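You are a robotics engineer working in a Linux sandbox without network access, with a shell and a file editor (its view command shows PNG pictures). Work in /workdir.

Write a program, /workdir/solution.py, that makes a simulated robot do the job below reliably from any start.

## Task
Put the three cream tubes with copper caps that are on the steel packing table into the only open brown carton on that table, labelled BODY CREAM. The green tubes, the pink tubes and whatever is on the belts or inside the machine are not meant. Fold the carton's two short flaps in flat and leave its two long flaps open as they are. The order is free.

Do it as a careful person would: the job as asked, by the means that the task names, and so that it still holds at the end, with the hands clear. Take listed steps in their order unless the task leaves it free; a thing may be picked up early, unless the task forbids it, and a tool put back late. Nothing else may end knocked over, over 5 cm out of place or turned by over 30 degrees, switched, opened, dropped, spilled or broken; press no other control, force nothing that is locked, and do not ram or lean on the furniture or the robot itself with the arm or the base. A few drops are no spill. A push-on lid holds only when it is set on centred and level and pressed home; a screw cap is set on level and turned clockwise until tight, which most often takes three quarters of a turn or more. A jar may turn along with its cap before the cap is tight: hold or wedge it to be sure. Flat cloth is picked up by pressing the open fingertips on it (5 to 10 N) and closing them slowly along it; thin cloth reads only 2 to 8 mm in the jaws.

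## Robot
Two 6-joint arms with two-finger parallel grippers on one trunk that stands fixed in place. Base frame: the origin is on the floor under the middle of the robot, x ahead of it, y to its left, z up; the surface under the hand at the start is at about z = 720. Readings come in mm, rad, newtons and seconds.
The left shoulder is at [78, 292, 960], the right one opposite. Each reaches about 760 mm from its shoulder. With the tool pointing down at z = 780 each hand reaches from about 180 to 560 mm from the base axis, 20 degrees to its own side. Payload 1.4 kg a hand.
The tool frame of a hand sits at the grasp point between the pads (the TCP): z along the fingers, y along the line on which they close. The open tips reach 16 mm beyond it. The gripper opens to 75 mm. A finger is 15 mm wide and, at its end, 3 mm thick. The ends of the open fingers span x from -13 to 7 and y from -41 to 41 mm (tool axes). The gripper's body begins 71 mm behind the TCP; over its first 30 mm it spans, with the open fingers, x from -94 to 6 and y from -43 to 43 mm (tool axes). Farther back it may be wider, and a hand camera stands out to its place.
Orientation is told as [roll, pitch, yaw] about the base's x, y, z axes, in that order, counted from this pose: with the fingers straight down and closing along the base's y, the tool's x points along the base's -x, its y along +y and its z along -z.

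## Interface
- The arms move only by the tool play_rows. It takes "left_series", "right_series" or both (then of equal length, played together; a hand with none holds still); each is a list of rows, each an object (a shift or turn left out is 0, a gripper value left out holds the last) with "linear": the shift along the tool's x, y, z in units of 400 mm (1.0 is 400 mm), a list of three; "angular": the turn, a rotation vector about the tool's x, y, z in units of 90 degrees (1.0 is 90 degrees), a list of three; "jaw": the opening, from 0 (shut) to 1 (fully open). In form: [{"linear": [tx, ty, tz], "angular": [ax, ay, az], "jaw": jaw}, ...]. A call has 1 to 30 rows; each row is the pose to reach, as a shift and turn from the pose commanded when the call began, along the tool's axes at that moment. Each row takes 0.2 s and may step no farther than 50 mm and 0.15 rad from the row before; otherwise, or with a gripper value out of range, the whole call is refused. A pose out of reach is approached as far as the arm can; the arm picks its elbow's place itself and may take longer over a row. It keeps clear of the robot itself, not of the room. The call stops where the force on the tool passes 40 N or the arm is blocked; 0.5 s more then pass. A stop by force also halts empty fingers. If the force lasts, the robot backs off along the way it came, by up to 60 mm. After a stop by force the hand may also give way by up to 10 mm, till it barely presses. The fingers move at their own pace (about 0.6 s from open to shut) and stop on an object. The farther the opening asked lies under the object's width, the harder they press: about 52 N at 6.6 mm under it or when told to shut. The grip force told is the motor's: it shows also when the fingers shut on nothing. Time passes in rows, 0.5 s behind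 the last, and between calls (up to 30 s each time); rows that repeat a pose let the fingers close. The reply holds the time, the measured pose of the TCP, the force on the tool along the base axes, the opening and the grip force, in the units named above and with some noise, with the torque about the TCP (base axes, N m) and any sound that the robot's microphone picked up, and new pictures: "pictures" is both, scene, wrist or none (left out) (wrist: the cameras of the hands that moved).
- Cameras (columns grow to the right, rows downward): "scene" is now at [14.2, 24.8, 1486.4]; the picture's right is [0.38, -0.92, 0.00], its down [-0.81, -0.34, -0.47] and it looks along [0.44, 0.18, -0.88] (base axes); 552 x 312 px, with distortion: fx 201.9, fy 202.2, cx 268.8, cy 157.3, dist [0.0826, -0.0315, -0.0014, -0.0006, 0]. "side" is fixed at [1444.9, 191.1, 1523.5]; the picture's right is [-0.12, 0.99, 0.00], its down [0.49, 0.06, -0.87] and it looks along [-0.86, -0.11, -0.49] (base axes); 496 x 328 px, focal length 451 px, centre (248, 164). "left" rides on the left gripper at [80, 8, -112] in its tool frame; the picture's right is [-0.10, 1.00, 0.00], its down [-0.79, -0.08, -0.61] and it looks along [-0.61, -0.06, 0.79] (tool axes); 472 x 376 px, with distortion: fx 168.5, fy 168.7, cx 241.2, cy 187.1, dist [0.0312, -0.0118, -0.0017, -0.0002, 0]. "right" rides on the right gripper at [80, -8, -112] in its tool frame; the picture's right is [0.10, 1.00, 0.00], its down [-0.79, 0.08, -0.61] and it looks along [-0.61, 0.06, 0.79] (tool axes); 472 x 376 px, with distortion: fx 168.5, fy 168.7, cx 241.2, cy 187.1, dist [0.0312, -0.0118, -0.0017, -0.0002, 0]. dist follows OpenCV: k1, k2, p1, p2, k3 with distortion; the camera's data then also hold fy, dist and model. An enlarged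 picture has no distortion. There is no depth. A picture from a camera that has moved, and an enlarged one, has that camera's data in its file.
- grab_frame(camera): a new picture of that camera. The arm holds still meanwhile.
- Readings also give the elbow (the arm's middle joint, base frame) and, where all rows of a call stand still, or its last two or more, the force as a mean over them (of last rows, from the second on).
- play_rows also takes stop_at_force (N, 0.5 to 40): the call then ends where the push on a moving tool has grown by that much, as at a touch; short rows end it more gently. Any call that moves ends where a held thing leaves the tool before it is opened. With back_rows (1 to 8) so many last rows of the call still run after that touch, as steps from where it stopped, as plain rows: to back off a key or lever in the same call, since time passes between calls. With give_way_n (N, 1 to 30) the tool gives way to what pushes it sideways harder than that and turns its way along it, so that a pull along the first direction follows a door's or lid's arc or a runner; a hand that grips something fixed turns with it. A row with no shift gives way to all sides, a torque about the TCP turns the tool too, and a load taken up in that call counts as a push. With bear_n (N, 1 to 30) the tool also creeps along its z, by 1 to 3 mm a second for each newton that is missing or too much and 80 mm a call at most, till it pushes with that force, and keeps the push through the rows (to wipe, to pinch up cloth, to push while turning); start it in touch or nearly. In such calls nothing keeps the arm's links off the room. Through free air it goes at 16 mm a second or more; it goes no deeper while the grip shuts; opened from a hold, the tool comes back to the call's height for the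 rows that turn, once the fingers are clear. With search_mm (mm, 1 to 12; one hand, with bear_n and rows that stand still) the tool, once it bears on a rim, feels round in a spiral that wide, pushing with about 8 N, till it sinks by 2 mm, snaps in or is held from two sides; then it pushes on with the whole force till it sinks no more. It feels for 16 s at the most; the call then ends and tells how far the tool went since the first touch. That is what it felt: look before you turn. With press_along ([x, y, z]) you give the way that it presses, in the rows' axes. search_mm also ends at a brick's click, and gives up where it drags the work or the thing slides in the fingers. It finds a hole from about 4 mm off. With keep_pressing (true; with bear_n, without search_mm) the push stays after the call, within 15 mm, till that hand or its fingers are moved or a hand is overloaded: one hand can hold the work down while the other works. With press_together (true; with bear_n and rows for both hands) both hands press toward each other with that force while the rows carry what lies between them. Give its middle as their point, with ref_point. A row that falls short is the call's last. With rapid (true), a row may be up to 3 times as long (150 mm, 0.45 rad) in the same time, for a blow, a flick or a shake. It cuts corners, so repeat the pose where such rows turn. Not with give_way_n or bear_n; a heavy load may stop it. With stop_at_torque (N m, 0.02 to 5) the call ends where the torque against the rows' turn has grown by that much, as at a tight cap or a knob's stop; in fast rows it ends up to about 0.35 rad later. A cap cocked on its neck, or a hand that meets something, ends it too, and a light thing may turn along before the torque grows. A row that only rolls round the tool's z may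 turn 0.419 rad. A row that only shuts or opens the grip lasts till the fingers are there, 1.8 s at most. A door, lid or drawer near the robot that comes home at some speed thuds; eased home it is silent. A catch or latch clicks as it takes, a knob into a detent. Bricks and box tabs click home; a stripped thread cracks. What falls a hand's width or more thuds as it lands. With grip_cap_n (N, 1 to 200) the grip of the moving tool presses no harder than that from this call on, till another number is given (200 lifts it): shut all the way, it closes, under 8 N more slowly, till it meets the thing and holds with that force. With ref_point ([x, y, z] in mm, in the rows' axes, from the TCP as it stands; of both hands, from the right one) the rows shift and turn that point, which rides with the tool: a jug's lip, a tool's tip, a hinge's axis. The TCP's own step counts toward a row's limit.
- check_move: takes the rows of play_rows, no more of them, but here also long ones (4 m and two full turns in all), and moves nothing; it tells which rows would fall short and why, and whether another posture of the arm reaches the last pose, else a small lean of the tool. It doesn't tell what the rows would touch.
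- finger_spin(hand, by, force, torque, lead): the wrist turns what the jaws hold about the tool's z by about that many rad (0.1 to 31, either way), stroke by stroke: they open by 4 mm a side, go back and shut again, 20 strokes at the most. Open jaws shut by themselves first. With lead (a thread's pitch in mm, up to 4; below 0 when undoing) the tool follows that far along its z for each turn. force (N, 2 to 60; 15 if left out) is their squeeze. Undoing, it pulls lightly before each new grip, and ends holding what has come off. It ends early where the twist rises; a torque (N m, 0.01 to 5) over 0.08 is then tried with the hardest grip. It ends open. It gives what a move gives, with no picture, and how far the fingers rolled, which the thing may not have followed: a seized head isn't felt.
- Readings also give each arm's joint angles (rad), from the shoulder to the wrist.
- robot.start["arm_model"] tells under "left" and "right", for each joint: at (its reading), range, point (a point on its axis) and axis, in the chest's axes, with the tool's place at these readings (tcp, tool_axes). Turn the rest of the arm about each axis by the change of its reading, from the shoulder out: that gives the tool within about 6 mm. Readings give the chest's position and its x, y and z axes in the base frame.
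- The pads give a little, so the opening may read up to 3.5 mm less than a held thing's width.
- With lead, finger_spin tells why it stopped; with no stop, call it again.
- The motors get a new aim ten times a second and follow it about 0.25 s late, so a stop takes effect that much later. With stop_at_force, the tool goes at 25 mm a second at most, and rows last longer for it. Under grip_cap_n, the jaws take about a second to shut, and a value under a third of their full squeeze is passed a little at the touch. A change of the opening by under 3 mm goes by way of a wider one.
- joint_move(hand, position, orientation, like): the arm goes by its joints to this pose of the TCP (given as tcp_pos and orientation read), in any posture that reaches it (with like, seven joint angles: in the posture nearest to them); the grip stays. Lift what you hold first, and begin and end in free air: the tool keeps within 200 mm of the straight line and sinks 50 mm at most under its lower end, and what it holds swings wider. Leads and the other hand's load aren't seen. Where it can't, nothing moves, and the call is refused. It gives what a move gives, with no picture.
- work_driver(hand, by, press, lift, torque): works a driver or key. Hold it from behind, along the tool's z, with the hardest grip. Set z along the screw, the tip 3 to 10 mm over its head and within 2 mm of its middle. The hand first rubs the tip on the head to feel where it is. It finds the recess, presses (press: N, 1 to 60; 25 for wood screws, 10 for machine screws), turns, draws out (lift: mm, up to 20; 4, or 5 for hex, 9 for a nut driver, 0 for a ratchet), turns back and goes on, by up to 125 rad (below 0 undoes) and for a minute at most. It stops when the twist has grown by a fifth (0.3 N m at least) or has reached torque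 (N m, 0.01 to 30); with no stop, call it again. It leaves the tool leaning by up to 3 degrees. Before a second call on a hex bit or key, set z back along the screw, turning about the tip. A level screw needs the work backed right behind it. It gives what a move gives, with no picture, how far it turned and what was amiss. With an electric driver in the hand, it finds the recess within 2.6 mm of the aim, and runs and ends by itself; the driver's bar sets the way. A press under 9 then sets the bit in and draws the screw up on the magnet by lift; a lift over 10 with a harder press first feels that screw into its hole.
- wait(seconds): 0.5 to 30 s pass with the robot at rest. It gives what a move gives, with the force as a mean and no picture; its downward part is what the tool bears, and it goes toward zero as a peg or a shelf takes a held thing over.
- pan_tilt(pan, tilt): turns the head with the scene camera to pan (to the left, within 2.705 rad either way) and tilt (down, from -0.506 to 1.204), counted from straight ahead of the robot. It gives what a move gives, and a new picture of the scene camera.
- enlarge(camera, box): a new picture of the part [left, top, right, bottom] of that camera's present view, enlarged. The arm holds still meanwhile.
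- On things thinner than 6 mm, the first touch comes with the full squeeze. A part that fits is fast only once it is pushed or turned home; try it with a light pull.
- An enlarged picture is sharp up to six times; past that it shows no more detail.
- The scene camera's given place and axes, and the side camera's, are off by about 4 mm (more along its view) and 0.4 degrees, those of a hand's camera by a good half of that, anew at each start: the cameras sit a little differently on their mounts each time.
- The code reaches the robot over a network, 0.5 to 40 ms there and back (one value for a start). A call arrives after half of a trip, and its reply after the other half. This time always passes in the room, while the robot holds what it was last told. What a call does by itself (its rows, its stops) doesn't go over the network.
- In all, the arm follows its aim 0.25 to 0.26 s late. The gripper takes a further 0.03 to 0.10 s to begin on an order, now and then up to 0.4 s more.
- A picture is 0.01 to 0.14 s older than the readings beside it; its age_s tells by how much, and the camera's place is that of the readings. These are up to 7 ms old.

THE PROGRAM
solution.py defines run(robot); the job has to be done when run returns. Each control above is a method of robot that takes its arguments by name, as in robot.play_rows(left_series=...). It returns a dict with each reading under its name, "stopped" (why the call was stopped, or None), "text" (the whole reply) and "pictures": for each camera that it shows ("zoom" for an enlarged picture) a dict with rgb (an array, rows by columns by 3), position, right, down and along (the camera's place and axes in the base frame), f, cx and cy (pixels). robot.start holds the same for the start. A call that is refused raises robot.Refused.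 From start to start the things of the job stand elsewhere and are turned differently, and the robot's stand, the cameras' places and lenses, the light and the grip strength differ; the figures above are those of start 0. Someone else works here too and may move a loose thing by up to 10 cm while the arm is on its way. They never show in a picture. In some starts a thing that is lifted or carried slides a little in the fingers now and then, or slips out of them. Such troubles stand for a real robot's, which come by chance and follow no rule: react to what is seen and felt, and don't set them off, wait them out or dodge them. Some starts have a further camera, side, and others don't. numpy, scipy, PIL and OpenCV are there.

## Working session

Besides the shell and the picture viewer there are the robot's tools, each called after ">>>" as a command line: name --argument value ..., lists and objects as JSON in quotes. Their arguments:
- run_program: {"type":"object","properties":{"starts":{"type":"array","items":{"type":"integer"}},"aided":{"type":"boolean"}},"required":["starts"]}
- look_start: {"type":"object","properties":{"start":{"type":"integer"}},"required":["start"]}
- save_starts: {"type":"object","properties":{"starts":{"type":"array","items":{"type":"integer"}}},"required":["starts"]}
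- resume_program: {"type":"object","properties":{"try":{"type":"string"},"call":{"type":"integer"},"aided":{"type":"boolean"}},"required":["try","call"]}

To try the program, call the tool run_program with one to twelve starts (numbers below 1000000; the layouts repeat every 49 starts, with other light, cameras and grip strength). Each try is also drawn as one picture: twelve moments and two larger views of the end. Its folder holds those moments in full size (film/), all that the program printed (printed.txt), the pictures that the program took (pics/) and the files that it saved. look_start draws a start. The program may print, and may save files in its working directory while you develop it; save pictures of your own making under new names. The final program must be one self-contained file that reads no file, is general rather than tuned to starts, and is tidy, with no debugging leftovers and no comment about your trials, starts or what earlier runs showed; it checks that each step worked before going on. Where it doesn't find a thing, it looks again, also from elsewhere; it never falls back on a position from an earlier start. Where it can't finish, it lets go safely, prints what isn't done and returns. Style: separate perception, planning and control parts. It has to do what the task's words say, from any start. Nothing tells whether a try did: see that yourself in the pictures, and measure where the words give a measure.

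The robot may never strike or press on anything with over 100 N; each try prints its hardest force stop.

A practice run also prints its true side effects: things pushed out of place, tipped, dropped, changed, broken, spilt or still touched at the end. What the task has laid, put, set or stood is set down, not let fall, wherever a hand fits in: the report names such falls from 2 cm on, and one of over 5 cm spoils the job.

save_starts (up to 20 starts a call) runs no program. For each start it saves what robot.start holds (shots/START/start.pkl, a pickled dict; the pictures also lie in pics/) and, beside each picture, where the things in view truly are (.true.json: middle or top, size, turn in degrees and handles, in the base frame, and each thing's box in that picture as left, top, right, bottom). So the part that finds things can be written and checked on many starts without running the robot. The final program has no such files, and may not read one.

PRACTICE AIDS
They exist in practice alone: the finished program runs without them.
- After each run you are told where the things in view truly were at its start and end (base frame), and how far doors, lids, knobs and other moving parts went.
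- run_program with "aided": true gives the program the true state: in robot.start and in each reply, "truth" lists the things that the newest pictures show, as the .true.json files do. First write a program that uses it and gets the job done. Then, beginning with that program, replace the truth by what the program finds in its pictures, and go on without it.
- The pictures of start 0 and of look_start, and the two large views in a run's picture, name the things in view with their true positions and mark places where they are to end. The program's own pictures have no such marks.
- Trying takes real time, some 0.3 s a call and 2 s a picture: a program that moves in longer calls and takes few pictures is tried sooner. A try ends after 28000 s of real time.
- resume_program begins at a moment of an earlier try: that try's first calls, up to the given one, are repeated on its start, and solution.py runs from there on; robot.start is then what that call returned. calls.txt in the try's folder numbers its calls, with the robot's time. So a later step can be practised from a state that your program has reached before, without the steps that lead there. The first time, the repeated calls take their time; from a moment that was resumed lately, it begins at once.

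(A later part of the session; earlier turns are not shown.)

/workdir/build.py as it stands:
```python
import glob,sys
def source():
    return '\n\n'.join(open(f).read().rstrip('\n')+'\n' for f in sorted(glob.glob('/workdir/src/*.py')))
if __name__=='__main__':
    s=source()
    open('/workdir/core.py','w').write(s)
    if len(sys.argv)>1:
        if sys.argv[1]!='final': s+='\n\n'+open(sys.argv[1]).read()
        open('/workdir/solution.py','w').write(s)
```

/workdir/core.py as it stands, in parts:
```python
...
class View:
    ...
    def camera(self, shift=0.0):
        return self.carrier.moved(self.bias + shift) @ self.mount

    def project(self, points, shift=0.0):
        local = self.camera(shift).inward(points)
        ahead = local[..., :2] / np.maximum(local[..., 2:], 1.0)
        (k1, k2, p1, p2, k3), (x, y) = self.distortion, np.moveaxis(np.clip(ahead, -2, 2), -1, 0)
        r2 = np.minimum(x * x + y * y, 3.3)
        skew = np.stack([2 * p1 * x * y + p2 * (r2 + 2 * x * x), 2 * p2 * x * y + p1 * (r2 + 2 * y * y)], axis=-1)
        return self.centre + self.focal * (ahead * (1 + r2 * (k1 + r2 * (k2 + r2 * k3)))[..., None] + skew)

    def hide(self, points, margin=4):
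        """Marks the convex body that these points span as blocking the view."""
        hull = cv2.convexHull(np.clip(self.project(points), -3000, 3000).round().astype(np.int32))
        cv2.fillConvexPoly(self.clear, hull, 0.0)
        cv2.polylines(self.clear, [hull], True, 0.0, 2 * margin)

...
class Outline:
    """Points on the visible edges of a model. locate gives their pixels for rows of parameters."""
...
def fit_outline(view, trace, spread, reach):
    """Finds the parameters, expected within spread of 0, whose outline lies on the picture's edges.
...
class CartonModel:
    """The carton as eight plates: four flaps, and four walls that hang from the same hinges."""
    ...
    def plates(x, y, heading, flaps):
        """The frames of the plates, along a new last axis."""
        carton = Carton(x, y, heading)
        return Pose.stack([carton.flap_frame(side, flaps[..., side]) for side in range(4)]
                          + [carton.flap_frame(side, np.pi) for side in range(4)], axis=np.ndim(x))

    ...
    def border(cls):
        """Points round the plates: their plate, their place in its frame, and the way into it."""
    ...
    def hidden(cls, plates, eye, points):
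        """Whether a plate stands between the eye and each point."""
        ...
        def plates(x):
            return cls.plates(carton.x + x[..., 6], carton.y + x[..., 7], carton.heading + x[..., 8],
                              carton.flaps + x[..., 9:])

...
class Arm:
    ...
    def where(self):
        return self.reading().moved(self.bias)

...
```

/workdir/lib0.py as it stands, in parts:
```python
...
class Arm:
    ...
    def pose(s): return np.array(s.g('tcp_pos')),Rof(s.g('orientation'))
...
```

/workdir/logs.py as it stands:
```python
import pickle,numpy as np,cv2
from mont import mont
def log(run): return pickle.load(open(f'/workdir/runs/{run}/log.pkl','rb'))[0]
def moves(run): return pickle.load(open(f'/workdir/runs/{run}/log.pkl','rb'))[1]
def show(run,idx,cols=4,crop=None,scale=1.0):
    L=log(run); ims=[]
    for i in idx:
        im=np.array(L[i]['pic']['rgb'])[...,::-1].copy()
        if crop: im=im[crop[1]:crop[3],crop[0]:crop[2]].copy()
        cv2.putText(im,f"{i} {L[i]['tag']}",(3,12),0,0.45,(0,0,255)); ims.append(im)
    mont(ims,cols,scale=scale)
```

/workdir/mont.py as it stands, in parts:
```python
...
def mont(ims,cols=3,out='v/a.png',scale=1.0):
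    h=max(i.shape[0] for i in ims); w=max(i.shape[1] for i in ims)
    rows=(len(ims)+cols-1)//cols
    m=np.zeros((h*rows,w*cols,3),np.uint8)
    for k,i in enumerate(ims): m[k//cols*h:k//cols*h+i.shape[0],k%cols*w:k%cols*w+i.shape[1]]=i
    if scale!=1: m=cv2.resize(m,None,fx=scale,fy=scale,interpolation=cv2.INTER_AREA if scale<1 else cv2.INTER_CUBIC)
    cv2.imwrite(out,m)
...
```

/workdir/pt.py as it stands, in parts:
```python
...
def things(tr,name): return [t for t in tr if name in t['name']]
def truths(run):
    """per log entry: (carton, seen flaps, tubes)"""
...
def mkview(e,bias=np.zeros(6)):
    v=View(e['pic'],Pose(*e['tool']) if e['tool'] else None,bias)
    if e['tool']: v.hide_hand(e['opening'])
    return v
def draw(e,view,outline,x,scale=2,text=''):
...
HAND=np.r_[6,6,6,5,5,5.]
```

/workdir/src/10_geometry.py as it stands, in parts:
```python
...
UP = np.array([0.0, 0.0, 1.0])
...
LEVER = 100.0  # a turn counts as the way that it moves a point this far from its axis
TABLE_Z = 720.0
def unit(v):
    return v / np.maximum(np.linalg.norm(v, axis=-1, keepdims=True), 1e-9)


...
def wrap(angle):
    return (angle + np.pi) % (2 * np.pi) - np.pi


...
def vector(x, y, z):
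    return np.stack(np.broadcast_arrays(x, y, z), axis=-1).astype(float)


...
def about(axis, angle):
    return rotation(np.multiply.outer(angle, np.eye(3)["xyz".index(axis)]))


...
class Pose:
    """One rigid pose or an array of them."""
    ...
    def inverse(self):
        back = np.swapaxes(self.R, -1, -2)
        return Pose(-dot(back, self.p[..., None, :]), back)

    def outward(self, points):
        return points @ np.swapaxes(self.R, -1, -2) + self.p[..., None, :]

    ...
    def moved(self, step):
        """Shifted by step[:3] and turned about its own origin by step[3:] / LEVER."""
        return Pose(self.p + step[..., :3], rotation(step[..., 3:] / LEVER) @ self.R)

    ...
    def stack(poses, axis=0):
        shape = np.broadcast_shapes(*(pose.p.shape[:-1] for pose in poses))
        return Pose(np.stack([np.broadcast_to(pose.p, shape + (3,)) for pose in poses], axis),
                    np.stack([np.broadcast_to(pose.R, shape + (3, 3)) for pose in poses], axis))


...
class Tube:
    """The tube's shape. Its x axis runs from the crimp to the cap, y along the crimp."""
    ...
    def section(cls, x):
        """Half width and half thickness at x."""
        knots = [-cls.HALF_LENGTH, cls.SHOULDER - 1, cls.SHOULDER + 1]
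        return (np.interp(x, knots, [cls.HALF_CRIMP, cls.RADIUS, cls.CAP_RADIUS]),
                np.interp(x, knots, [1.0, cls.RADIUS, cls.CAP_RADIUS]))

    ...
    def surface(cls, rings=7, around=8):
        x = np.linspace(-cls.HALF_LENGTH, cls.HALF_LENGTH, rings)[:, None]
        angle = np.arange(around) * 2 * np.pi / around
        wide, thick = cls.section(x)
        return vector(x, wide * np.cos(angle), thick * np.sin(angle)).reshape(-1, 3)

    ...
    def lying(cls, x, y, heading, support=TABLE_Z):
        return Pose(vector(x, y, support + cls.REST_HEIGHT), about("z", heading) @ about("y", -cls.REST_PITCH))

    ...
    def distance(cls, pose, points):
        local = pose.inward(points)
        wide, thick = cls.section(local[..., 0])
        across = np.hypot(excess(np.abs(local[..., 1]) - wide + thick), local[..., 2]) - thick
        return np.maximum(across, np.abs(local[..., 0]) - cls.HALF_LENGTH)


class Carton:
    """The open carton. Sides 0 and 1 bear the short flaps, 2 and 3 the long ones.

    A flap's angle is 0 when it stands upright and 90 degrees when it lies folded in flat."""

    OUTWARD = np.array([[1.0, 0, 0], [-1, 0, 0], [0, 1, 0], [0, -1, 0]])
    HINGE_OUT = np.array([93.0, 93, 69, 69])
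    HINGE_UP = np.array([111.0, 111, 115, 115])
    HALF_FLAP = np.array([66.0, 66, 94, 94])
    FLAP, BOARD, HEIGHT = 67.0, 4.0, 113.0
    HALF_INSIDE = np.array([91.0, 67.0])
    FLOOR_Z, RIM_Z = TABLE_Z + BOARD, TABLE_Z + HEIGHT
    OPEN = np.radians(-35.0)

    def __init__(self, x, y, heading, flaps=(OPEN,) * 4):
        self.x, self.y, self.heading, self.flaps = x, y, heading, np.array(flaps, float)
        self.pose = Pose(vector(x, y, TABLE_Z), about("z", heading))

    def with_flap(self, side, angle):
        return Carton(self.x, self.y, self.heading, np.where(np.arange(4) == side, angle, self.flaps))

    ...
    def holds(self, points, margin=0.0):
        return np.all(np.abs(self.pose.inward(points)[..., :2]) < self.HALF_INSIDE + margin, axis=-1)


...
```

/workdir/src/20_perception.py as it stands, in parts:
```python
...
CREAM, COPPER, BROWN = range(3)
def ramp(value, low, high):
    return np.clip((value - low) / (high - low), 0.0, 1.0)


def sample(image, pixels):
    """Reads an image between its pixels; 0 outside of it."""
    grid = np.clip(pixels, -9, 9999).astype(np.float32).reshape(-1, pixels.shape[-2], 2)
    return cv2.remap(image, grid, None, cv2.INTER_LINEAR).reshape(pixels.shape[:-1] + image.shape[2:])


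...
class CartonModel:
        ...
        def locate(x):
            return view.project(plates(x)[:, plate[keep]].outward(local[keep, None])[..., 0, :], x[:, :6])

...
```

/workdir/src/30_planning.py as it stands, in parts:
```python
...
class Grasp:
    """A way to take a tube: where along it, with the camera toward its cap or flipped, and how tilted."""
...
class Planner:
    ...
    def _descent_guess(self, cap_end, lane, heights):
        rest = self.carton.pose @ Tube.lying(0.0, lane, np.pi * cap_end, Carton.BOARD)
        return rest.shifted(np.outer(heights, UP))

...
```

View /workdir/v/a.png

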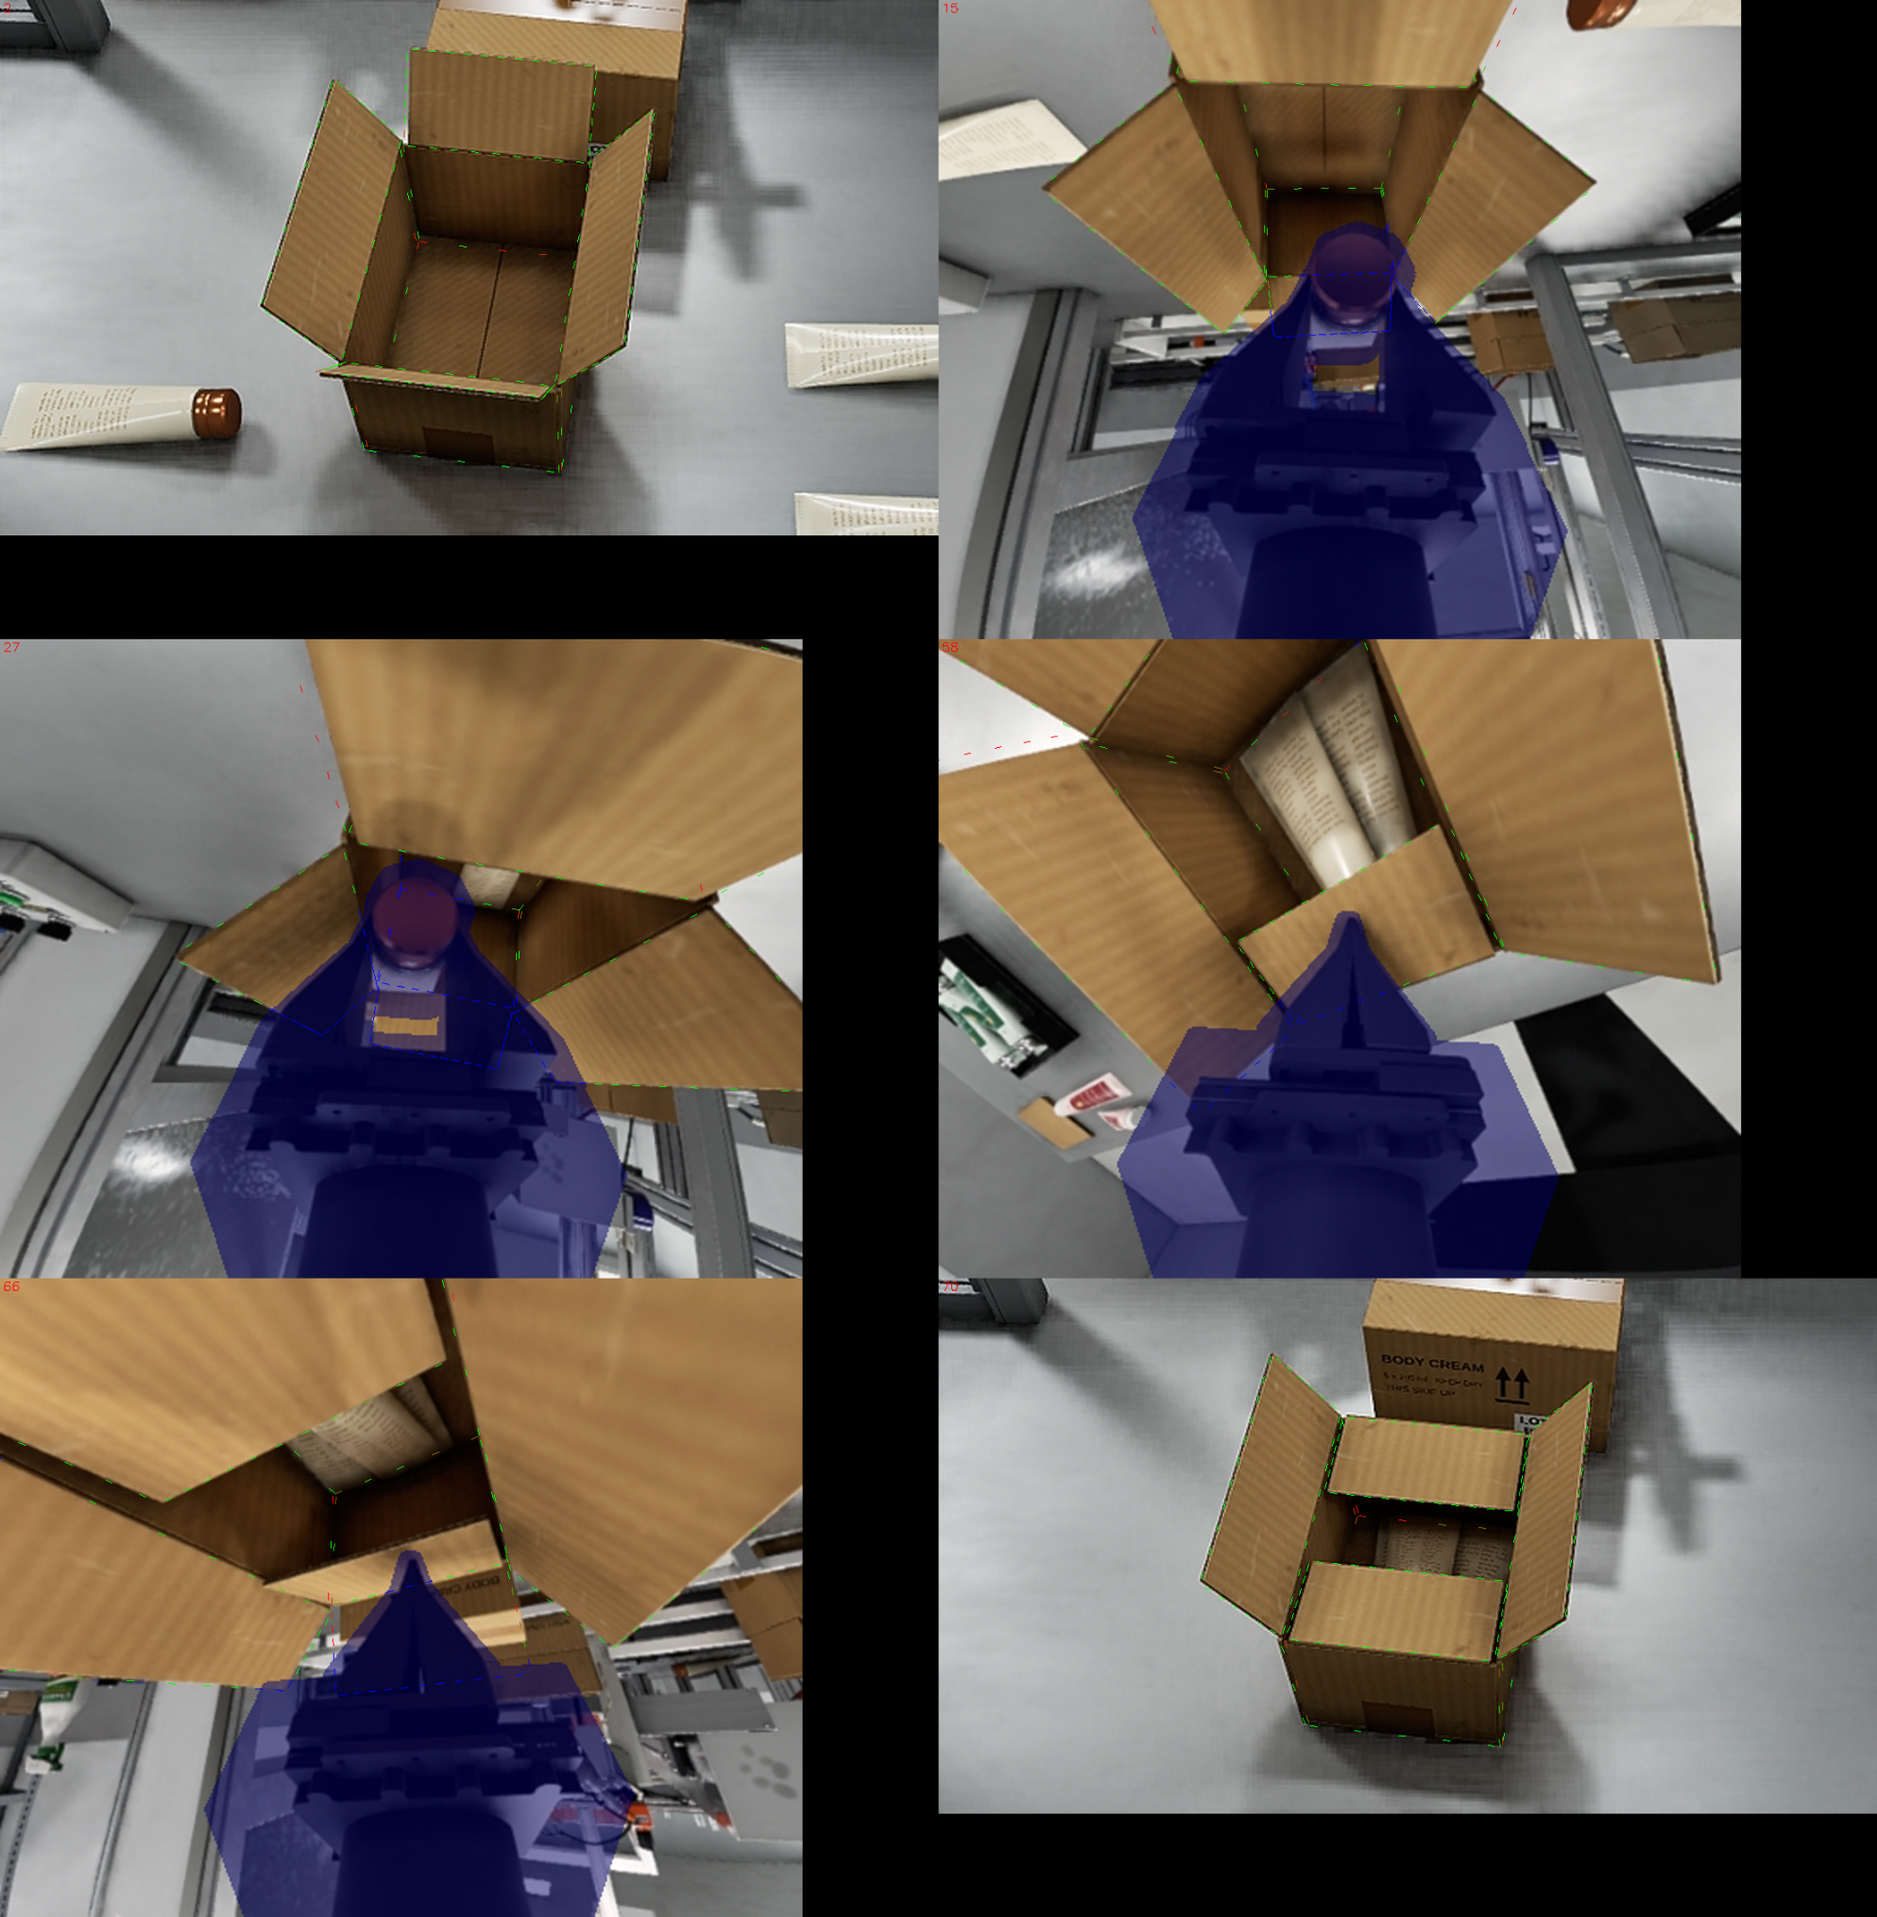

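```bash
cd /workdir; cat > cal1.py <<'E'
from pt import *
names='hwS0 hwS1 hwL0 hwL1 lenS lenL outS outL upS upL board z0S z0L floor'.split()
S=np.array([66,63,94,91,67,67,93,69,111,115,2,0,0,0.])
def outline(view,carton,x,S):
    plate,local,inward=CartonModel.border()
    u=local[:,1]/CartonModel.HALF_WIDTH[plate]; w=local[:,2]/CartonModel.LENGTH[plate]
    o=CartonModel.outline(view,carton,x[:13])
    frames=CartonModel.plates(carton.x+x[6],carton.y+x[7],carton.heading+x[8],carton.flaps+x[9:13]); camera=view.camera(x[:6])
    sg=np.sign(frames.inward(camera.p[None])[plate,0,0]); lng=(plate%4)//2; wall=plate>=4
    def pts(x):
        s=S+x[:,13:]
        fr=CartonModel.plates(carton.x+x[:,6],carton.y+x[:,7],carton.heading+x[:,8],carton.flaps+x[:,9:13])[:,plate]
        hw=np.where(wall,CartonModel.HALF_WIDTH[plate],s[:,2*lng]*(1-w)+s[:,2*lng+1]*w)
        z=np.where(wall,w*(CartonModel.LENGTH[plate]-s[:,[13]]),s[:,11+lng]*(1-w)+s[:,4+lng]*w)
        P=fr.outward(vector(sg*s[:,[10]],u*hw,z)[:,:,None])[:,:,0]
        out=Carton.OUTWARD[plate%4]@carton.pose.R.T
        return P+(s[:,6+lng]-Carton.HINGE_OUT[plate%4])[...,None]*out+(s[:,8+lng]-Carton.HINGE_UP[plate%4])[...,None]*UP*(~wall|(w<0.99))[:,None]
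    local[:,0]=2*sg
    points=frames[plate].outward(local[:,None])[:,0]; pixels=view.project(points,x[:6])
    keep=(~CartonModel.hidden(frames,camera.p,points)&(camera.inward(points)[:,2]>25)&np.all(np.abs(pixels-view.centre)<np.array(view.clear.shape[::-1])*0.7,axis=1))
    return Outline(lambda x:view.project(pts(x)[:,keep],x[:,:6]),o.inward,o.stuff)
data=[]
for run in('012_start0','012_start21'):
  for i,(e,c,seen,tubes) in enumerate(truths(run)):
    if e['tag'] not in('carton','hover','entry','flap','after') or not things(e['truth'],'cardboard'): continue
    if run=='012_start0' and 63<=i<=68: continue
    v=mkview(e)
    if e.get('hold'): v.hide((Pose(*e['tool'])@Pose(*e['hold'])).outward(Tube.surface()),6)
    data.append((e,v,c))
for it in range(4):
    A=0;B=0;sup=[]
    for e,v,c in data:
        sp=np.r_[HAND if e['tool'] else np.r_[3,3,3,.7,.7,.7],0.3,0.3,0.003,[0.001]*4,[1.5]*len(S)]
        f=fit_outline(v,lambda x:outline(v,c,x,S),sp,30)
        wgt=np.maximum(1/f.error[13:]**2-1/1.5**2,1e-6); A=A+f.x[13:]/f.error[13:]**2; B=B+wgt; sup.append(f.support)
    S=S+np.clip(A/(B+3),-3,3); print(dict(zip(names,S.round(1).tolist())),np.mean(sup).round(3))
E
python3 cal1.py
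```

```text
{'hwS0': 65.0, 'hwS1': 63.3, 'hwL0': 93.3, 'hwL1': 91.9, 'lenS': 67.7, 'lenL': 67.8, 'outS': 93.4, 'outL': 69.6, 'upS': 111.1, 'upL': 114.9, 'board': 1.1, 'z0S': -0.7, 'z0L': -0.5, 'floor': 0.5} 0.886
{'hwS0': 64.7, 'hwS1': 63.8, 'hwL0': 93.2, 'hwL1': 92.5, 'lenS': 67.7, 'lenL': 67.8, 'outS': 93.6, 'outL': 69.6, 'upS': 111.3, 'upL': 114.7, 'board': 1.0, 'z0S': -0.9, 'z0L': -0.8, 'floor': 0.9} 0.903
{'hwS0': 64.5, 'hwS1': 64.1, 'hwL0': 93.1, 'hwL1': 92.8, 'lenS': 67.7, 'lenL': 67.8, 'outS': 93.7, 'outL': 69.7, 'upS': 111.3, 'upL': 114.7, 'board': 1.0, 'z0S': -1.0, 'z0L': -0.8, 'floor': 1.2} 0.906
{'hwS0': 64.4, 'hwS1': 64.2, 'hwL0': 93.1, 'hwL1': 93.0, 'lenS': 67.6, 'lenL': 67.8, 'outS': 93.8, 'outL': 69.7, 'upS': 111.3, 'upL': 114.8, 'board': 1.0, 'z0S': -1.1, 'z0L': -0.9, 'floor': 1.5} 0.907
```

```bash
cd /workdir; python3 - <<'E'
s=open('/workdir/src/10_geometry.py').read()
s=s.replace('''    HINGE_OUT = np.array([93.0, 93, 69, 69])
    HINGE_UP = np.array([111.0, 111, 115, 115])
    HALF_FLAP = np.array([66.0, 66, 94, 94])
    FLAP, BOARD, HEIGHT = 67.0, 4.0, 113.0
    HALF_INSIDE = np.array([91.0, 67.0])
    FLOOR_Z, RIM_Z = TABLE_Z + BOARD, TABLE_Z + HEIGHT''','''    HINGE_OUT = np.array([93.6, 93.6, 69.6, 69.6])
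    HINGE_UP = np.array([111.4, 111.4, 114.6, 114.6])
    HALF_FLAP = np.array([64.3, 64.3, 93.0, 93.0])
    FLAP, BOARD, FLOOR, HEIGHT = 67.8, 2.6, 6.0, 113.0
    HALF_INSIDE = np.array([92.0, 68.0])
    FLOOR_Z, RIM_Z = TABLE_Z + FLOOR, TABLE_Z + HEIGHT''')
open('/workdir/src/10_geometry.py','w').write(s)
s=open('/workdir/src/30_planning.py').read()
s=s.replace("np.pi * cap_end, Carton.BOARD)","np.pi * cap_end, Carton.FLOOR)")
open('/workdir/src/30_planning.py','w').write(s)
E
cat >> src/20_perception.py <<'E'


def sweep_flap(view, carton, side):
    """The angle, out of all that the hinge allows, at which this flap fits the picture best."""
    angles = np.radians(np.arange(-110, 171, 3))
    scores = np.zeros(len(angles))
    for i, angle in enumerate(angles):
        outline = CartonModel.outline(view, carton.with_flap(side, angle), np.zeros(13), only=[side])
        if len(outline.stuff):
            evidence, seen = outline.evidence(view, outline.locate(np.zeros((1, 13)))[0], 2)
            scores[i] = np.sum((evidence.max(1) - 0.45) * seen[:, 2])
    return angles[np.argmax(scores + 2.5 * np.exp(-((angles - carton.flaps[side]) / 0.1) ** 2))]


def carton_candidates(view, flaps, count=6):
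    """Places at which the open carton's flaps would lie on cardboard and be edged by something else."""
    x, y = np.meshgrid(np.arange(230, 760, 10.0), np.arange(-420, 480, 10.0))
    brown = cv2.GaussianBlur(view.stuff[..., BROWN], (0, 0), 1.5)
    edges = sum(np.linalg.norm(cv2.Sobel(view.contrast, -1, *way), axis=-1) for way in ((1, 0), (0, 1)))
    edges = cv2.GaussianBlur(ramp(edges, 0.3, 1.0), (0, 0), 2.0)
    middles = vector(x, y, TABLE_Z).reshape(-1, 3)
    ring = vector([60, -60, 0, 0], [0, 0, 60, -60], Carton.HEIGHT)
    middles = middles[sample(brown, view.project(middles[:, None] + ring)).mean(1) > 0.6]
    plate, local, inward = CartonModel.border()
    found = []
    for heading in np.arange(0, np.pi, np.pi / 30) if len(middles) else ():
        frames = CartonModel.plates(0.0, 0.0, heading, flaps)[plate[plate < 4]]

        def read(image, inset):
            points = frames.outward((local + inset * inward)[plate < 4, None])[:, 0] - TABLE_Z * UP
            return sample(image, view.project(middles[:, None] + points)).mean(1)

        score = read(brown, 8) - 0.6 * read(brown, -10) + 1.5 * read(edges, 0)
        found += [(score[i], *middles[i, :2], heading) for i in np.argsort(-score)[:count]]
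    chosen = []
    for _, *pose in sorted(found, reverse=True):
        if all(np.hypot(pose[0] - other.x, pose[1] - other.y) > 25 or abs(wrap(2 * (pose[2] - other.heading))) > 0.45
               for other in chosen):
            chosen.append(Carton(*pose, flaps))
    return chosen[:count]


# ---- the tubes

class TubeModel:
    """The tube as two convex parts, whose silhouettes give its outline."""

    AROUND = np.arange(24) * np.pi / 12
    BODY = np.vstack([vector(x, wide * np.cos(np.arange(24) * np.pi / 12), thick * np.sin(np.arange(24) * np.pi / 12))
                      for x, wide, thick in ((-84.0, 28.0, 0.8), (58.0, 18.5, 18.5))])
    CAP = np.vstack([vector(x, 17 * np.cos(np.arange(24) * np.pi / 12), 17 * np.sin(np.arange(24) * np.pi / 12))
                     for x in (62.5, 84.5)])

    @classmethod
    def outline(cls, view, pose_of, x):
        """x changes the hand's bias (6); pose_of gives the tube's pose for rows of such parameters."""
        pose = pose_of(x[None])[0]
        eye = pose.inward(view.camera(x[:6]).p[None])[0]
        cap_in_front = eye[0] > Tube.SHOULDER
        corners = [view.project(pose.outward(part), x[:6]).astype(np.float32) for part in (cls.BODY, cls.CAP)]
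        points, normals, stuff = [], [], []
        for kind, part, count in ((CREAM, cls.BODY, 56), (COPPER, cls.CAP, 28)):
            ring = cv2.convexHull(corners[kind], returnPoints=False)[:, 0]
            ring = np.r_[ring, ring[0]]
            sides = np.diff(corners[kind][ring], axis=0)
            run = np.r_[0, np.cumsum(np.linalg.norm(sides, axis=1))]
            at = np.interp((np.arange(count) + 0.5) / count * run[-1], run, np.arange(len(ring)))
            low, share = at.astype(int), (at % 1)[:, None]
            pixels = corners[kind][ring[low]] + share * sides[low]
            other = cv2.convexHull(corners[1 - kind])
            inside = np.array([cv2.pointPolygonTest(other, pixel.tolist(), True) for pixel in pixels])
            keep = inside < -2.5 if (kind == CREAM) == cap_in_front else np.abs(inside) > (2.5 if kind == CREAM else -1)
            points.append((part[ring[low]] + share * (part[ring[low + 1]] - part[ring[low]]))[keep])
            normals.append(unit(sides[low])[keep, ::-1] * [-1, 1])
            stuff += [kind] * keep.sum()
        points = np.vstack(points)
        return Outline(lambda x: view.project(pose_of(x).outward(points), x[:, :6]), np.vstack(normals), np.array(stuff))


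def fit_lying_tube(view, tube, bias_spread, pose_spread, reach):
    """A tube on the table as the picture shows it, and the fit."""
    def pose_of(x):
        return Tube.lying(tube.p[0] + x[:, 6], tube.p[1] + x[:, 7], tube.heading() + x[:, 8])

    spread = np.r_[bias_spread, pose_spread, pose_spread, pose_spread / LEVER]
    fit = fit_outline(view, lambda x: TubeModel.outline(view, pose_of, x), spread, reach)
    return pose_of(fit.x[None])[0], fit


def fit_held_tube(view, hold):
    """The tube's pose in the tool frame, found near the given one; it swivels between the fingertips."""
    grip = Pose(Grasp.PAD, np.eye(3))

    def hold_of(x):
        return grip.moved(x[:, 6:]) @ (grip.inverse() @ hold)

    def pose_of(x):
        return view.carrier.moved(view.bias) @ hold_of(x)

    spread = np.r_[np.zeros(6), 7, 2.5, 5, 12, 12, 8]
    fit = fit_outline(view, lambda x: TubeModel.outline(view, pose_of, x), spread, 30)
    return hold_of(fit.x[None])[0], fit


def tube_candidates(view, carton, cell=4.0):
    """Tubes on the table, found by sliding a cream and copper footprint over the picture seen from above."""
    x, y = np.meshgrid(np.arange(120, 860, cell), np.arange(-700, 700, cell), indexing="ij")
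    ground = vector(x, y, TABLE_Z + 18)
    pixels = view.project(ground)
    seen = sample(view.clear, pixels) > 0.99
    if carton:
        plates = CartonModel.plates(carton.x, carton.y, carton.heading, carton.flaps)
        covered = CartonModel.hidden(plates, view.camera().p, ground.reshape(-1, 3)).reshape(seen.shape)
        seen &= ~covered & ~carton.holds(ground, 6)
    stuff = sample(cv2.GaussianBlur(view.stuff, (0, 0), 1.0), pixels)
    cream, copper = ((2 * stuff[..., kind] - 1) * seen for kind in (CREAM, COPPER))
    either = (np.minimum(stuff[..., CREAM] + stuff[..., COPPER], 1) * seen).astype(np.float32)
    patch = vector(*np.meshgrid(*[np.arange(-26, 27) * cell] * 2, indexing="ij"), 0)
    headings, scores = np.arange(48) * np.pi / 24, []
    for heading in headings:
        along, across, _ = np.moveaxis(patch @ about("z", heading), -1, 0)
        outside = np.maximum(np.abs(across) - Tube.section(along)[0], np.abs(along) - Tube.HALF_LENGTH)
        body, cap, around = (outside < -2) & (along < 58), (outside < -2) & (along > 63), (outside > 5) & (outside < 14)
        scores.append(sum(weight * cv2.filter2D(image.astype(np.float32), -1, mask / mask.sum(), borderType=0)
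                          for image, mask, weight in ((cream, body, 0.75), (copper, cap, 0.25), (either, around, -0.8))))
    best, score, tubes = np.argmax(scores, axis=0), np.max(scores, axis=0), []
    while score.max() > 0.2 and len(tubes) < 8:
        at = np.unravel_index(np.argmax(score), score.shape)
        tubes.append(Tube.lying(x[at], y[at], headings[best[at]])); tubes[-1].score=score.max()
        score[Tube.distance(tubes[-1], ground) < 12] = 0
    return tubes
E
python3 build.py
cat > p2.py <<'E'
from pt import *
ims=[]
for run in('012_start0','012_start21'):
  for i,(e,c,seen,tubes) in enumerate(truths(run)):
    v=mkview(e); t=time.time()
    if e['tag']=='survey':
        cs=carton_candidates(v,np.full(4,Carton.OPEN)); t1=time.time()-t
        print(run,i,'cand',[(int(k.x-c.x),int(k.y-c.y),int(np.degrees(wrap(2*(k.heading-c.heading))/2))) for k in cs],round(t1,2))
        t=time.time(); ts=tube_candidates(v,c); print('   tubes',[(k.p[:2].round().tolist(),int(np.degrees(k.heading())),round(float(k.score),2)) for k in ts],round(time.time()-t,2))
        for k in ts:
            k2,f=fit_lying_tube(v,k,np.zeros(6),6,9); print('      ',k2.p[:2].round(),np.degrees(k2.heading()).round(1),round(f.support,2),f.count)
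    if e['tag'] in('far','near','gripped') and tubes:
        T=min(tubes,key=lambda t:np.linalg.norm(t.p-e['tool'][0]))
        k,f=fit_lying_tube(v,T,HAND,0.5,36)
        print(run,i,e['tag'],e['side'],f.x[:6].round(1),f.error[:6].round(1),round(f.support,2),f.count,round(time.time()-t,2), 'hold',(Pose(*e['tool']).moved(f.x[:6]).inverse()@k).p.round(1))
        if (run,i) in[('012_start0',j) for j in(12,33,35,41)]+[('012_start21',j) for j in(3,4)]: ims.append(draw(e,v,TubeModel.outline(v,lambda x:Pose.stack([k]*len(x)),f.x),f.x,4,text=str(i))[200:1100,600:1350])
    if e['tag'] in('gripped','held','hover','entry'):
        h,f=fit_held_tube(v,Pose(*e['hold']))
        L=h.inward(np.array([[2,0,16.]]))[0]
        print(run,i,e['tag'],e['side'],'HELD',f.x[6:].round(1),f.error[6:].round(1),round(f.support,2),f.count,'tip in tube',L.round(1))
mont(ims,3,scale=0.85)
E
python3 p2.py
```

```text
012_start0 1 cand [(4, -6, -1), (184, -36, -1), (194, -46, 16), (104, -36, -19), (134, -16, -37), (14, -26, -19)] 1.35
   tubes [([428.0, 340.0], -82, 0.65), ([368.0, -220.0], -90, 0.52), ([508.0, -220.0], -90, 0.43)] 1.32
       [434. 344.] -88.6 0.87 76
       [ 375. -216.] -90.0 0.88 69
       [ 515. -216.] -90.0 0.87 67
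012_start0 9 cand [(4, -6, -1), (184, -36, -1), (184, -76, -1), (194, -46, 16), (104, -36, -19), (184, -6, 11)] 1.26
   tubes [([428.0, 340.0], -82, 0.67), ([368.0, -220.0], -90, 0.52), ([508.0, -220.0], -90, 0.44), ([356.0, 124.0], 37, 0.3)] 1.17
       [434. 344.] -88.6 0.87 76
       [ 375. -216.] -90.0 0.89 69
       [ 515. -216.] -90.0 0.88 67
       [355. 127.] 38.4 0.19 69
012_start0 11 far right [-0.1 -2.3  3.4  2.2 -0.1 -3.6] [3.7 2.2 3.4 1.7 3.7 1.4] 0.9 67 0.08 hold [-16.    1.3 132.2]
012_start0 12 near right [-0.  -3.1  3.7  2.4 -0.3 -3.4] [2.1 2.1 2.5 1.4 4.2 1.4] 0.79 63 0.08 hold [-31.    3.   77.8]
012_start0 13 gripped right [ 0.1 -1.2  2.   3.3 -0.1 -1.7] [1.2 3.4 2.6 1.4 4.4 2.6] 0.82 30 0.07 hold [-39.   -0.4  34.3]
012_start0 13 gripped right HELD [ 0.7  0.1  1.  -1.2  4.1 -1.6] [1.7 0.9 3.6 5.4 1.4 4.9] 0.83 30 tip in tube [ 42.5  -1.3 -10.7]
012_start0 14 held right HELD [ 0.6  0.2  0.6 -1.   4.2 -1.2] [1.8 1.  3.7 5.4 1.5 4.9] 0.8 30 tip in tube [ 42.3  -1.2 -11.1]
012_start0 15 hover right HELD [ 0.2 -0.7  0.6 -1.6  3.8 -2.2] [1.7 1.  3.4 5.3 1.4 4.8] 0.77 29 tip in tube [ 42.7  -2.2 -11.2]
012_start0 16 entry right HELD [ 0.1 -1.   1.8 -2.2  4.1 -2.5] [1.6 0.9 3.2 5.4 1.3 4.7] 0.78 31 tip in tube [ 43.4  -2.4 -10.3]
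012_start0 20 cand [(4, -6, -1), (184, -36, -1), (184, -76, -1), (194, -46, 16), (134, -16, -37), (124, -26, -7)] 1.32
   tubes [([428.0, 340.0], -82, 0.67), ([508.0, -220.0], -90, 0.43), ([356.0, 124.0], 37, 0.3)] 1.32
       [434. 344.] -88.6 0.87 76
       [ 515. -216.] -90.0 0.88 67
       [355. 127.] 38.4 0.2 69
012_start0 22 far right [-1.4 -2.2  3.   1.8  0.7 -3.3] [3.9 2.3 3.6 2.  3.7 1.4] 0.82 69 0.07 hold [-22.1   5.2 132.9]
012_start0 23 near right [-1.6 -4.   3.5  1.9  0.  -3.2] [2.3 2.  2.5 1.7 4.3 1.4] 0.7 65 0.09 hold [-36.1   4.8  78. ]
012_start0 24 gripped right [-1.7 -4.7  3.5  2.2  0.1 -0.2] [1.4 2.5 2.1 1.6 4.7 4.4] 0.62 31 0.08 hold [-45.   -1.6  33.7]
012_start0 24 gripped right HELD [-1.4 -0.1  1.   0.3  4.  -0. ] [1.8 1.8 3.9 8.3 1.9 6. ] 0.6 28 tip in tube [ 45.9  -0.4 -11.9]
012_start0 25 held right HELD [-1.8 -0.   0.6  0.8  4.  -0.6] [1.9 1.2 4.  6.4 1.7 4.6] 0.74 29 tip in tube [ 46.   -0.4 -12.5]
012_start0 26 hover right HELD [4.7 1.4 3.5 2.4 4.1 1.4] [1.7 0.8 2.8 6.7 1.3 4.6] 0.67 33 tip in tube [42.   1.  -6.6]
012_start0 27 entry right HELD [-1.7 -0.4  0.8 -0.2 11.3 -1.1] [1.8 1.  3.5 5.8 1.4 4.4] 0.75 29 tip in tube [ 45.1  -0.7 -12.2]
012_start0 31 cand [(5, -5, -2), (185, -35, -2), (115, -65, -2), (195, -45, 15), (175, -75, -8), (125, -25, -31)] 1.15
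   tubes [([428.0, 340.0], -82, 0.67), ([356.0, 124.0], 45, 0.31)] 1.17
       [434. 344.] -88.6 0.87 76
       [354. 127.] 45.3 0.22 69
012_start0 33 far left [ 0.  -1.5  1.2 -0.6 -0.3 -3.5] [3.9 2.3 3.5 2.3 3.6 1.2] 0.87 77 0.08 hold [-32.    5.7 108.2]
012_start0 34 near left [ 0.7 -2.6  2.1 -0.5 -0.5 -3.1] [2.2 1.2 2.8 1.8 4.2 1.3] 0.84 65 0.06 hold [-33.5   6.6  51.6]
012_start0 35 gripped left [ 0.9 -3.2  3.5 -0.8 -0.4 -2.5] [1.2 1.2 3.2 4.  4.9 2.3] 0.76 31 0.09 hold [-35.    2.3   7.8]
012_start0 35 gripped left HELD [-3.7  0.9  1.9  0.4 -3.3  2.2] [ 1.3  1.7  3.7 11.8  5.4  3.9] 0.73 29 tip in tube [ 37.1  -0.5 -10.3]
012_start0 36 held left HELD [-2.3  1.5  0.9  1.5 -2.   7.2] [ 1.4  2.1  4.8 11.9 10.   4.8] 0.18 30 tip in tube [ 35.5   0.5 -11.4]
012_start0 37 cand [(5, -5, -2), (185, -35, -2), (115, -65, -2), (195, -45, 15), (175, -75, -8), (125, -25, -31)] 1.25
   tubes [([440.0, 356.0], -82, 0.66), ([356.0, 124.0], 45, 0.32)] 1.1
       [443. 360.] -84.8 0.88 76
       [354. 126.] 45.3 0.22 69
012_start0 39 far left [-0.1 -1.8  1.2 -0.8  0.1 -4.2] [3.9 2.3 3.6 2.2 3.6 1.3] 0.86 75 0.09 hold [-34.6   5.3 112. ]
012_start0 40 near left [ 0.7 -4.2  2.5 -1.  -0.6 -4. ] [2.2 1.1 2.5 1.7 4.2 1.2] 0.84 74 0.08 hold [-38.4   5.1  54.3]
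012_start0 41 gripped left [ 1.1 -4.1  4.6 -1.2 -0.6 -2.5] [1.  1.2 3.  3.9 4.9 1.9] 0.95 30 0.07 hold [-38.2   2.7  13.6]
012_start0 41 gripped left HELD [-4.1  0.8  2.9 -1.4 -3.7 -4.3] [ 1.   0.9  3.4 11.5  5.   2.4] 0.94 31 tip in tube [39.6  1.4 -8. ]
012_start0 42 cand [(5, -5, -2), (185, -35, -2), (115, -65, -2), (195, -45, 15), (175, -75, -8), (125, -25, -8)] 1.12
   tubes [([424.0, 356.0], -82, 0.67), ([356.0, 124.0], 45, 0.31)] 1.12
       [431. 359.] -86.8 0.88 76
       [354. 127.] 45.4 0.22 69
012_start0 44 far left [ 0.2 -2.   0.9 -0.7 -0.2 -3.7] [3.9 2.3 3.7 2.2 3.6 1.3] 0.85 75 0.09 hold [-33.2   4.8 110.9]
012_start0 45 near left [ 1.3 -3.9  1.3 -0.8 -0.5 -4.1] [2.1 1.2 2.6 1.7 4.2 1.1] 0.89 74 0.08 hold [-37.8   3.2  50.4]
012_start0 46 gripped left [ 0.8 -3.6  4.4 -1.2 -0.7 -3.6] [1.1 1.2 3.  3.8 4.9 1.9] 0.93 34 0.09 hold [-36.4   2.9  14.6]
012_start0 46 gripped left HELD [-4.4 -0.4  2.  -0.6 -4.4 -4.8] [ 1.   0.9  3.4 11.6  4.7  2.2] 0.92 34 tip in tube [37.9  1.8 -7.2]
012_start0 47 held left HELD [-4.5 -0.7  2.  -0.5 -4.9 -4.9] [ 1.   0.9  3.5 11.6  4.8  2.3] 0.89 33 tip in tube [38.   1.5 -7.1]
012_start0 48 hover left HELD [-3.1 -1.5  1.7 -0.3 -4.  -5.5] [ 0.9  1.   3.5 11.5  4.8  2.4] 0.92 32 tip in tube [36.4  0.6 -7.4]
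012_start0 49 entry left HELD [-2.5 -1.8  0.6 -0.1 -2.9 -4.8] [ 1.1  1.   3.4 11.5  5.1  2.4] 0.83 32 tip in tube [35.6  0.5 -8.5]
012_start0 53 cand [(5, -5, -2), (115, -65, -2), (185, -35, -2), (125, -25, -8), (195, -45, 15), (175, -75, -8)] 1.22
   tubes [([356.0, 124.0], 45, 0.32)] 1.23
       [354. 126.] 45.4 0.22 69
012_start0 61 cand [(5, -5, -2), (115, -65, -2), (185, -35, -8), (125, -25, -8), (195, -45, 15), (175, -75, -8)] 1.2
   tubes [] 1.16
012_start0 69 cand [(5, -5, -2), (185, -75, -2), (195, -45, 15), (75, -35, -74), (65, -35, 88), (225, -65, -20)] 1.36
   tubes [] 1.26
012_start21 1 cand [(0, 2, 1), (-30, 2, -88), (0, 2, 43), (-10, 12, 68), (20, -18, 37), (240, -78, 43)] 1.54
   tubes [([428.0, 348.0], -90, 0.68), ([368.0, -212.0], -90, 0.61), ([504.0, -212.0], -90, 0.57), ([348.0, 180.0], 22, 0.29), ([852.0, 28.0], 75, 0.22)] 1.28
       [433. 353.] -90.4 0.93 76
       [ 370. -209.] -90.3 0.89 69
       [ 511. -209.] -90.2 0.89 68
       [349. 181.] 22.9 0.14 68
       [855.  29.] 75.1 0.27 66
012_start21 3 far right [-0.6  1.2  1.  -1.4  0.9  3.8] [4.  3.9 2.3 3.2 3.7 1.2] 0.87 71 0.09 hold [-22.3  -1.8 103.1]
012_start21 4 near right [-0.1  0.5 -1.2 -0.4  0.7  4.1] [2.3 2.3 1.8 3.6 4.5 1.3] 0.93 56 0.09 hold [-18.2  -3.5  42.9]
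012_start21 5 gripped right [-0.5  0.9 -0.5 -0.1  0.2  2.7] [1.5 1.1 3.  4.6 4.9 2.5] 0.76 27 0.08 hold [-18.9  -2.7   3.9]
012_start21 5 gripped right HELD [-1.  -0.1 -0.2 -1.5  1.   3.5] [1.3 1.3 3.4 9.9 7.9 3.4] 0.77 28 tip in tube [-23.5   2.6  -5.8]
012_start21 6 held right HELD [-1.1 -0.3 -0.8 -1.9  2.1  3.5] [ 1.3  1.3  3.4 10.   7.8  3.3] 0.76 28 tip in tube [-23.6   2.7  -6.4]
012_start21 7 hover right HELD [-2.3  0.5 -1.7 -3.8  3.9  3.8] [1.1 1.2 3.2 9.8 7.3 3.1] 0.94 26 tip in tube [-24.9   1.7  -7.2]
012_start21 8 entry right HELD [-2.2  0.5 -2.  -3.3  3.6  3.6] [1.2 1.2 3.4 9.9 7.4 3.1] 0.89 27 tip in tube [-24.8   1.8  -7.4]
012_start21 12 cand [(1, -6, 1), (-29, 4, -88), (21, -16, 37), (21, 14, -4), (1, -6, -70), (31, -6, 13)] 1.47
   tubes [([428.0, 348.0], -90, 0.69), ([504.0, -212.0], -90, 0.57), ([352.0, 180.0], 22, 0.3), ([852.0, 28.0], 75, 0.22)] 1.32
       [433. 353.] -90.4 0.93 76
       [ 511. -209.] -90.2 0.89 68
       [351. 181.] 22.7 0.14 68
       [855.  29.] 75.1 0.27 66
012_start21 14 far right [-0.6  0.4  0.8 -1.6  1.   3.6] [4.  4.  2.3 3.2 3.7 1.3] 0.86 71 0.08 hold [-19.3  -5.  103.7]
012_start21 15 near right [-0.1  0.5 -2.3 -0.6  0.6  4. ] [2.2 2.4 1.7 3.7 4.5 1.3] 0.92 57 0.08 hold [-16.3  -4.2  42.6]
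012_start21 16 gripped right [-1.   1.  -1.5 -0.4  0.3  3.3] [1.5 1.2 3.1 4.6 4.9 2.5] 0.73 27 0.09 hold [-16.4  -1.8   3.5]
012_start21 16 gripped right HELD [-1.  -1.6 -1.2  3.2  2.1  0.2] [1.6 1.5 3.6 9.6 8.2 3.5] 0.76 26 tip in tube [-21.3   1.8  -5.8]
012_start21 17 held right HELD [-1.2 -1.7 -1.4  3.6  2.3 -0.4] [1.6 1.6 3.7 9.7 8.3 3.7] 0.69 26 tip in tube [-21.5   2.   -6. ]
012_start21 18 hover right HELD [-0.9 -1.9 -1.3  1.8  5.4  0.7] [1.3 1.2 3.2 9.5 7.1 3. ] 0.91 27 tip in tube [-21.    1.9  -6.3]
012_start21 19 entry right HELD [-0.6 -1.8 -1.5  2.1  4.8  0.6] [1.3 1.2 3.2 9.4 7.  3. ] 1.0 26 tip in tube [-20.8   1.8  -6.5]
012_start21 23 cand [(0, -6, 1), (0, -6, 37), (240, -76, 43), (0, -6, -70), (260, -76, 19), (290, -36, 68)] 1.35
   tubes [([428.0, 348.0], -90, 0.68), ([352.0, 180.0], 22, 0.3), ([852.0, 28.0], 75, 0.22)] 1.31
       [433. 353.] -90.4 0.93 76
       [351. 181.] 22.7 0.14 68
       [855.  29.] 75.1 0.27 66
012_start21 25 far left [ 5.6 -1.2  0.2 -2.1 -3.9  1.6] [4.  3.7 2.6 3.3 3.7 1.3] 0.77 70 0.08 hold [-18.1 -12.2 101.6]
012_start21 26 near left [ 4.1 -3.3  0.1 -1.7 -1.6  0.9] [2.3 2.1 1.9 3.5 4.5 1.2] 0.86 59 0.09 hold [-14.6  -8.   45.2]
012_start21 27 gripped left [ 1.  -3.4  1.  -0.2 -0.1  1. ] [1.3 0.9 3.  4.4 4.9 2. ] 0.81 27 0.07 hold [-14.1  -1.1   3.8]
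012_start21 27 gripped left HELD [ 3.5  0.   0.8 -0.3 -0.5  2.5] [ 0.9  1.1  3.5 10.3  7.6  2.8] 0.81 27 tip in tube [-18.3   0.9  -9. ]
012_start21 28 held left HELD [ 3.7 -0.1  0.9 -0.1 -1.   2.5] [ 1.   1.1  3.4 10.1  7.5  2.7] 0.81 27 tip in tube [-18.1   1.   -9. ]
012_start21 29 hover left HELD [ 3.2  0.9  1.  -0.7  2.4  2.3] [ 0.8  0.8  2.8 10.2  6.1  2.6] 0.91 26 tip in tube [-18.3  -0.   -8.9]
012_start21 30 entry left HELD [ 3.2  0.5 -0.4 -0.8  1.4  3.2] [ 0.8  1.   3.3 10.3  7.   2.6] 0.85 27 tip in tube [-18.7   0.3 -10.3]
012_start21 34 cand [(0, 4, 1), (0, -6, 37), (0, 14, 68), (240, -76, 43), (0, -6, -70), (100, -26, 43)] 1.36
   tubes [([352.0, 180.0], 22, 0.29), ([852.0, 28.0], 75, 0.22)] 1.31
       [351. 181.] 22.7 0.14 68
       [855.  29.] 75.1 0.27 66
012_start21 42 cand [(0, 4, 1), (10, -6, 37), (0, 4, 73), (100, -26, 37), (20, -16, 1), (240, -76, 43)] 1.25
   tubes [([852.0, 28.0], 75, 0.22)] 1.07
       [855.  29.] 75.1 0.27 66
012_start21 50 cand [(230, -76, 37), (240, -36, 31), (0, 4, 1), (10, -6, 43), (240, -66, 19), (20, -16, 1)] 1.14
   tubes [([852.0, 28.0], 75, 0.22)] 1.22
       [855.  29.] 75.1 0.27 66
```

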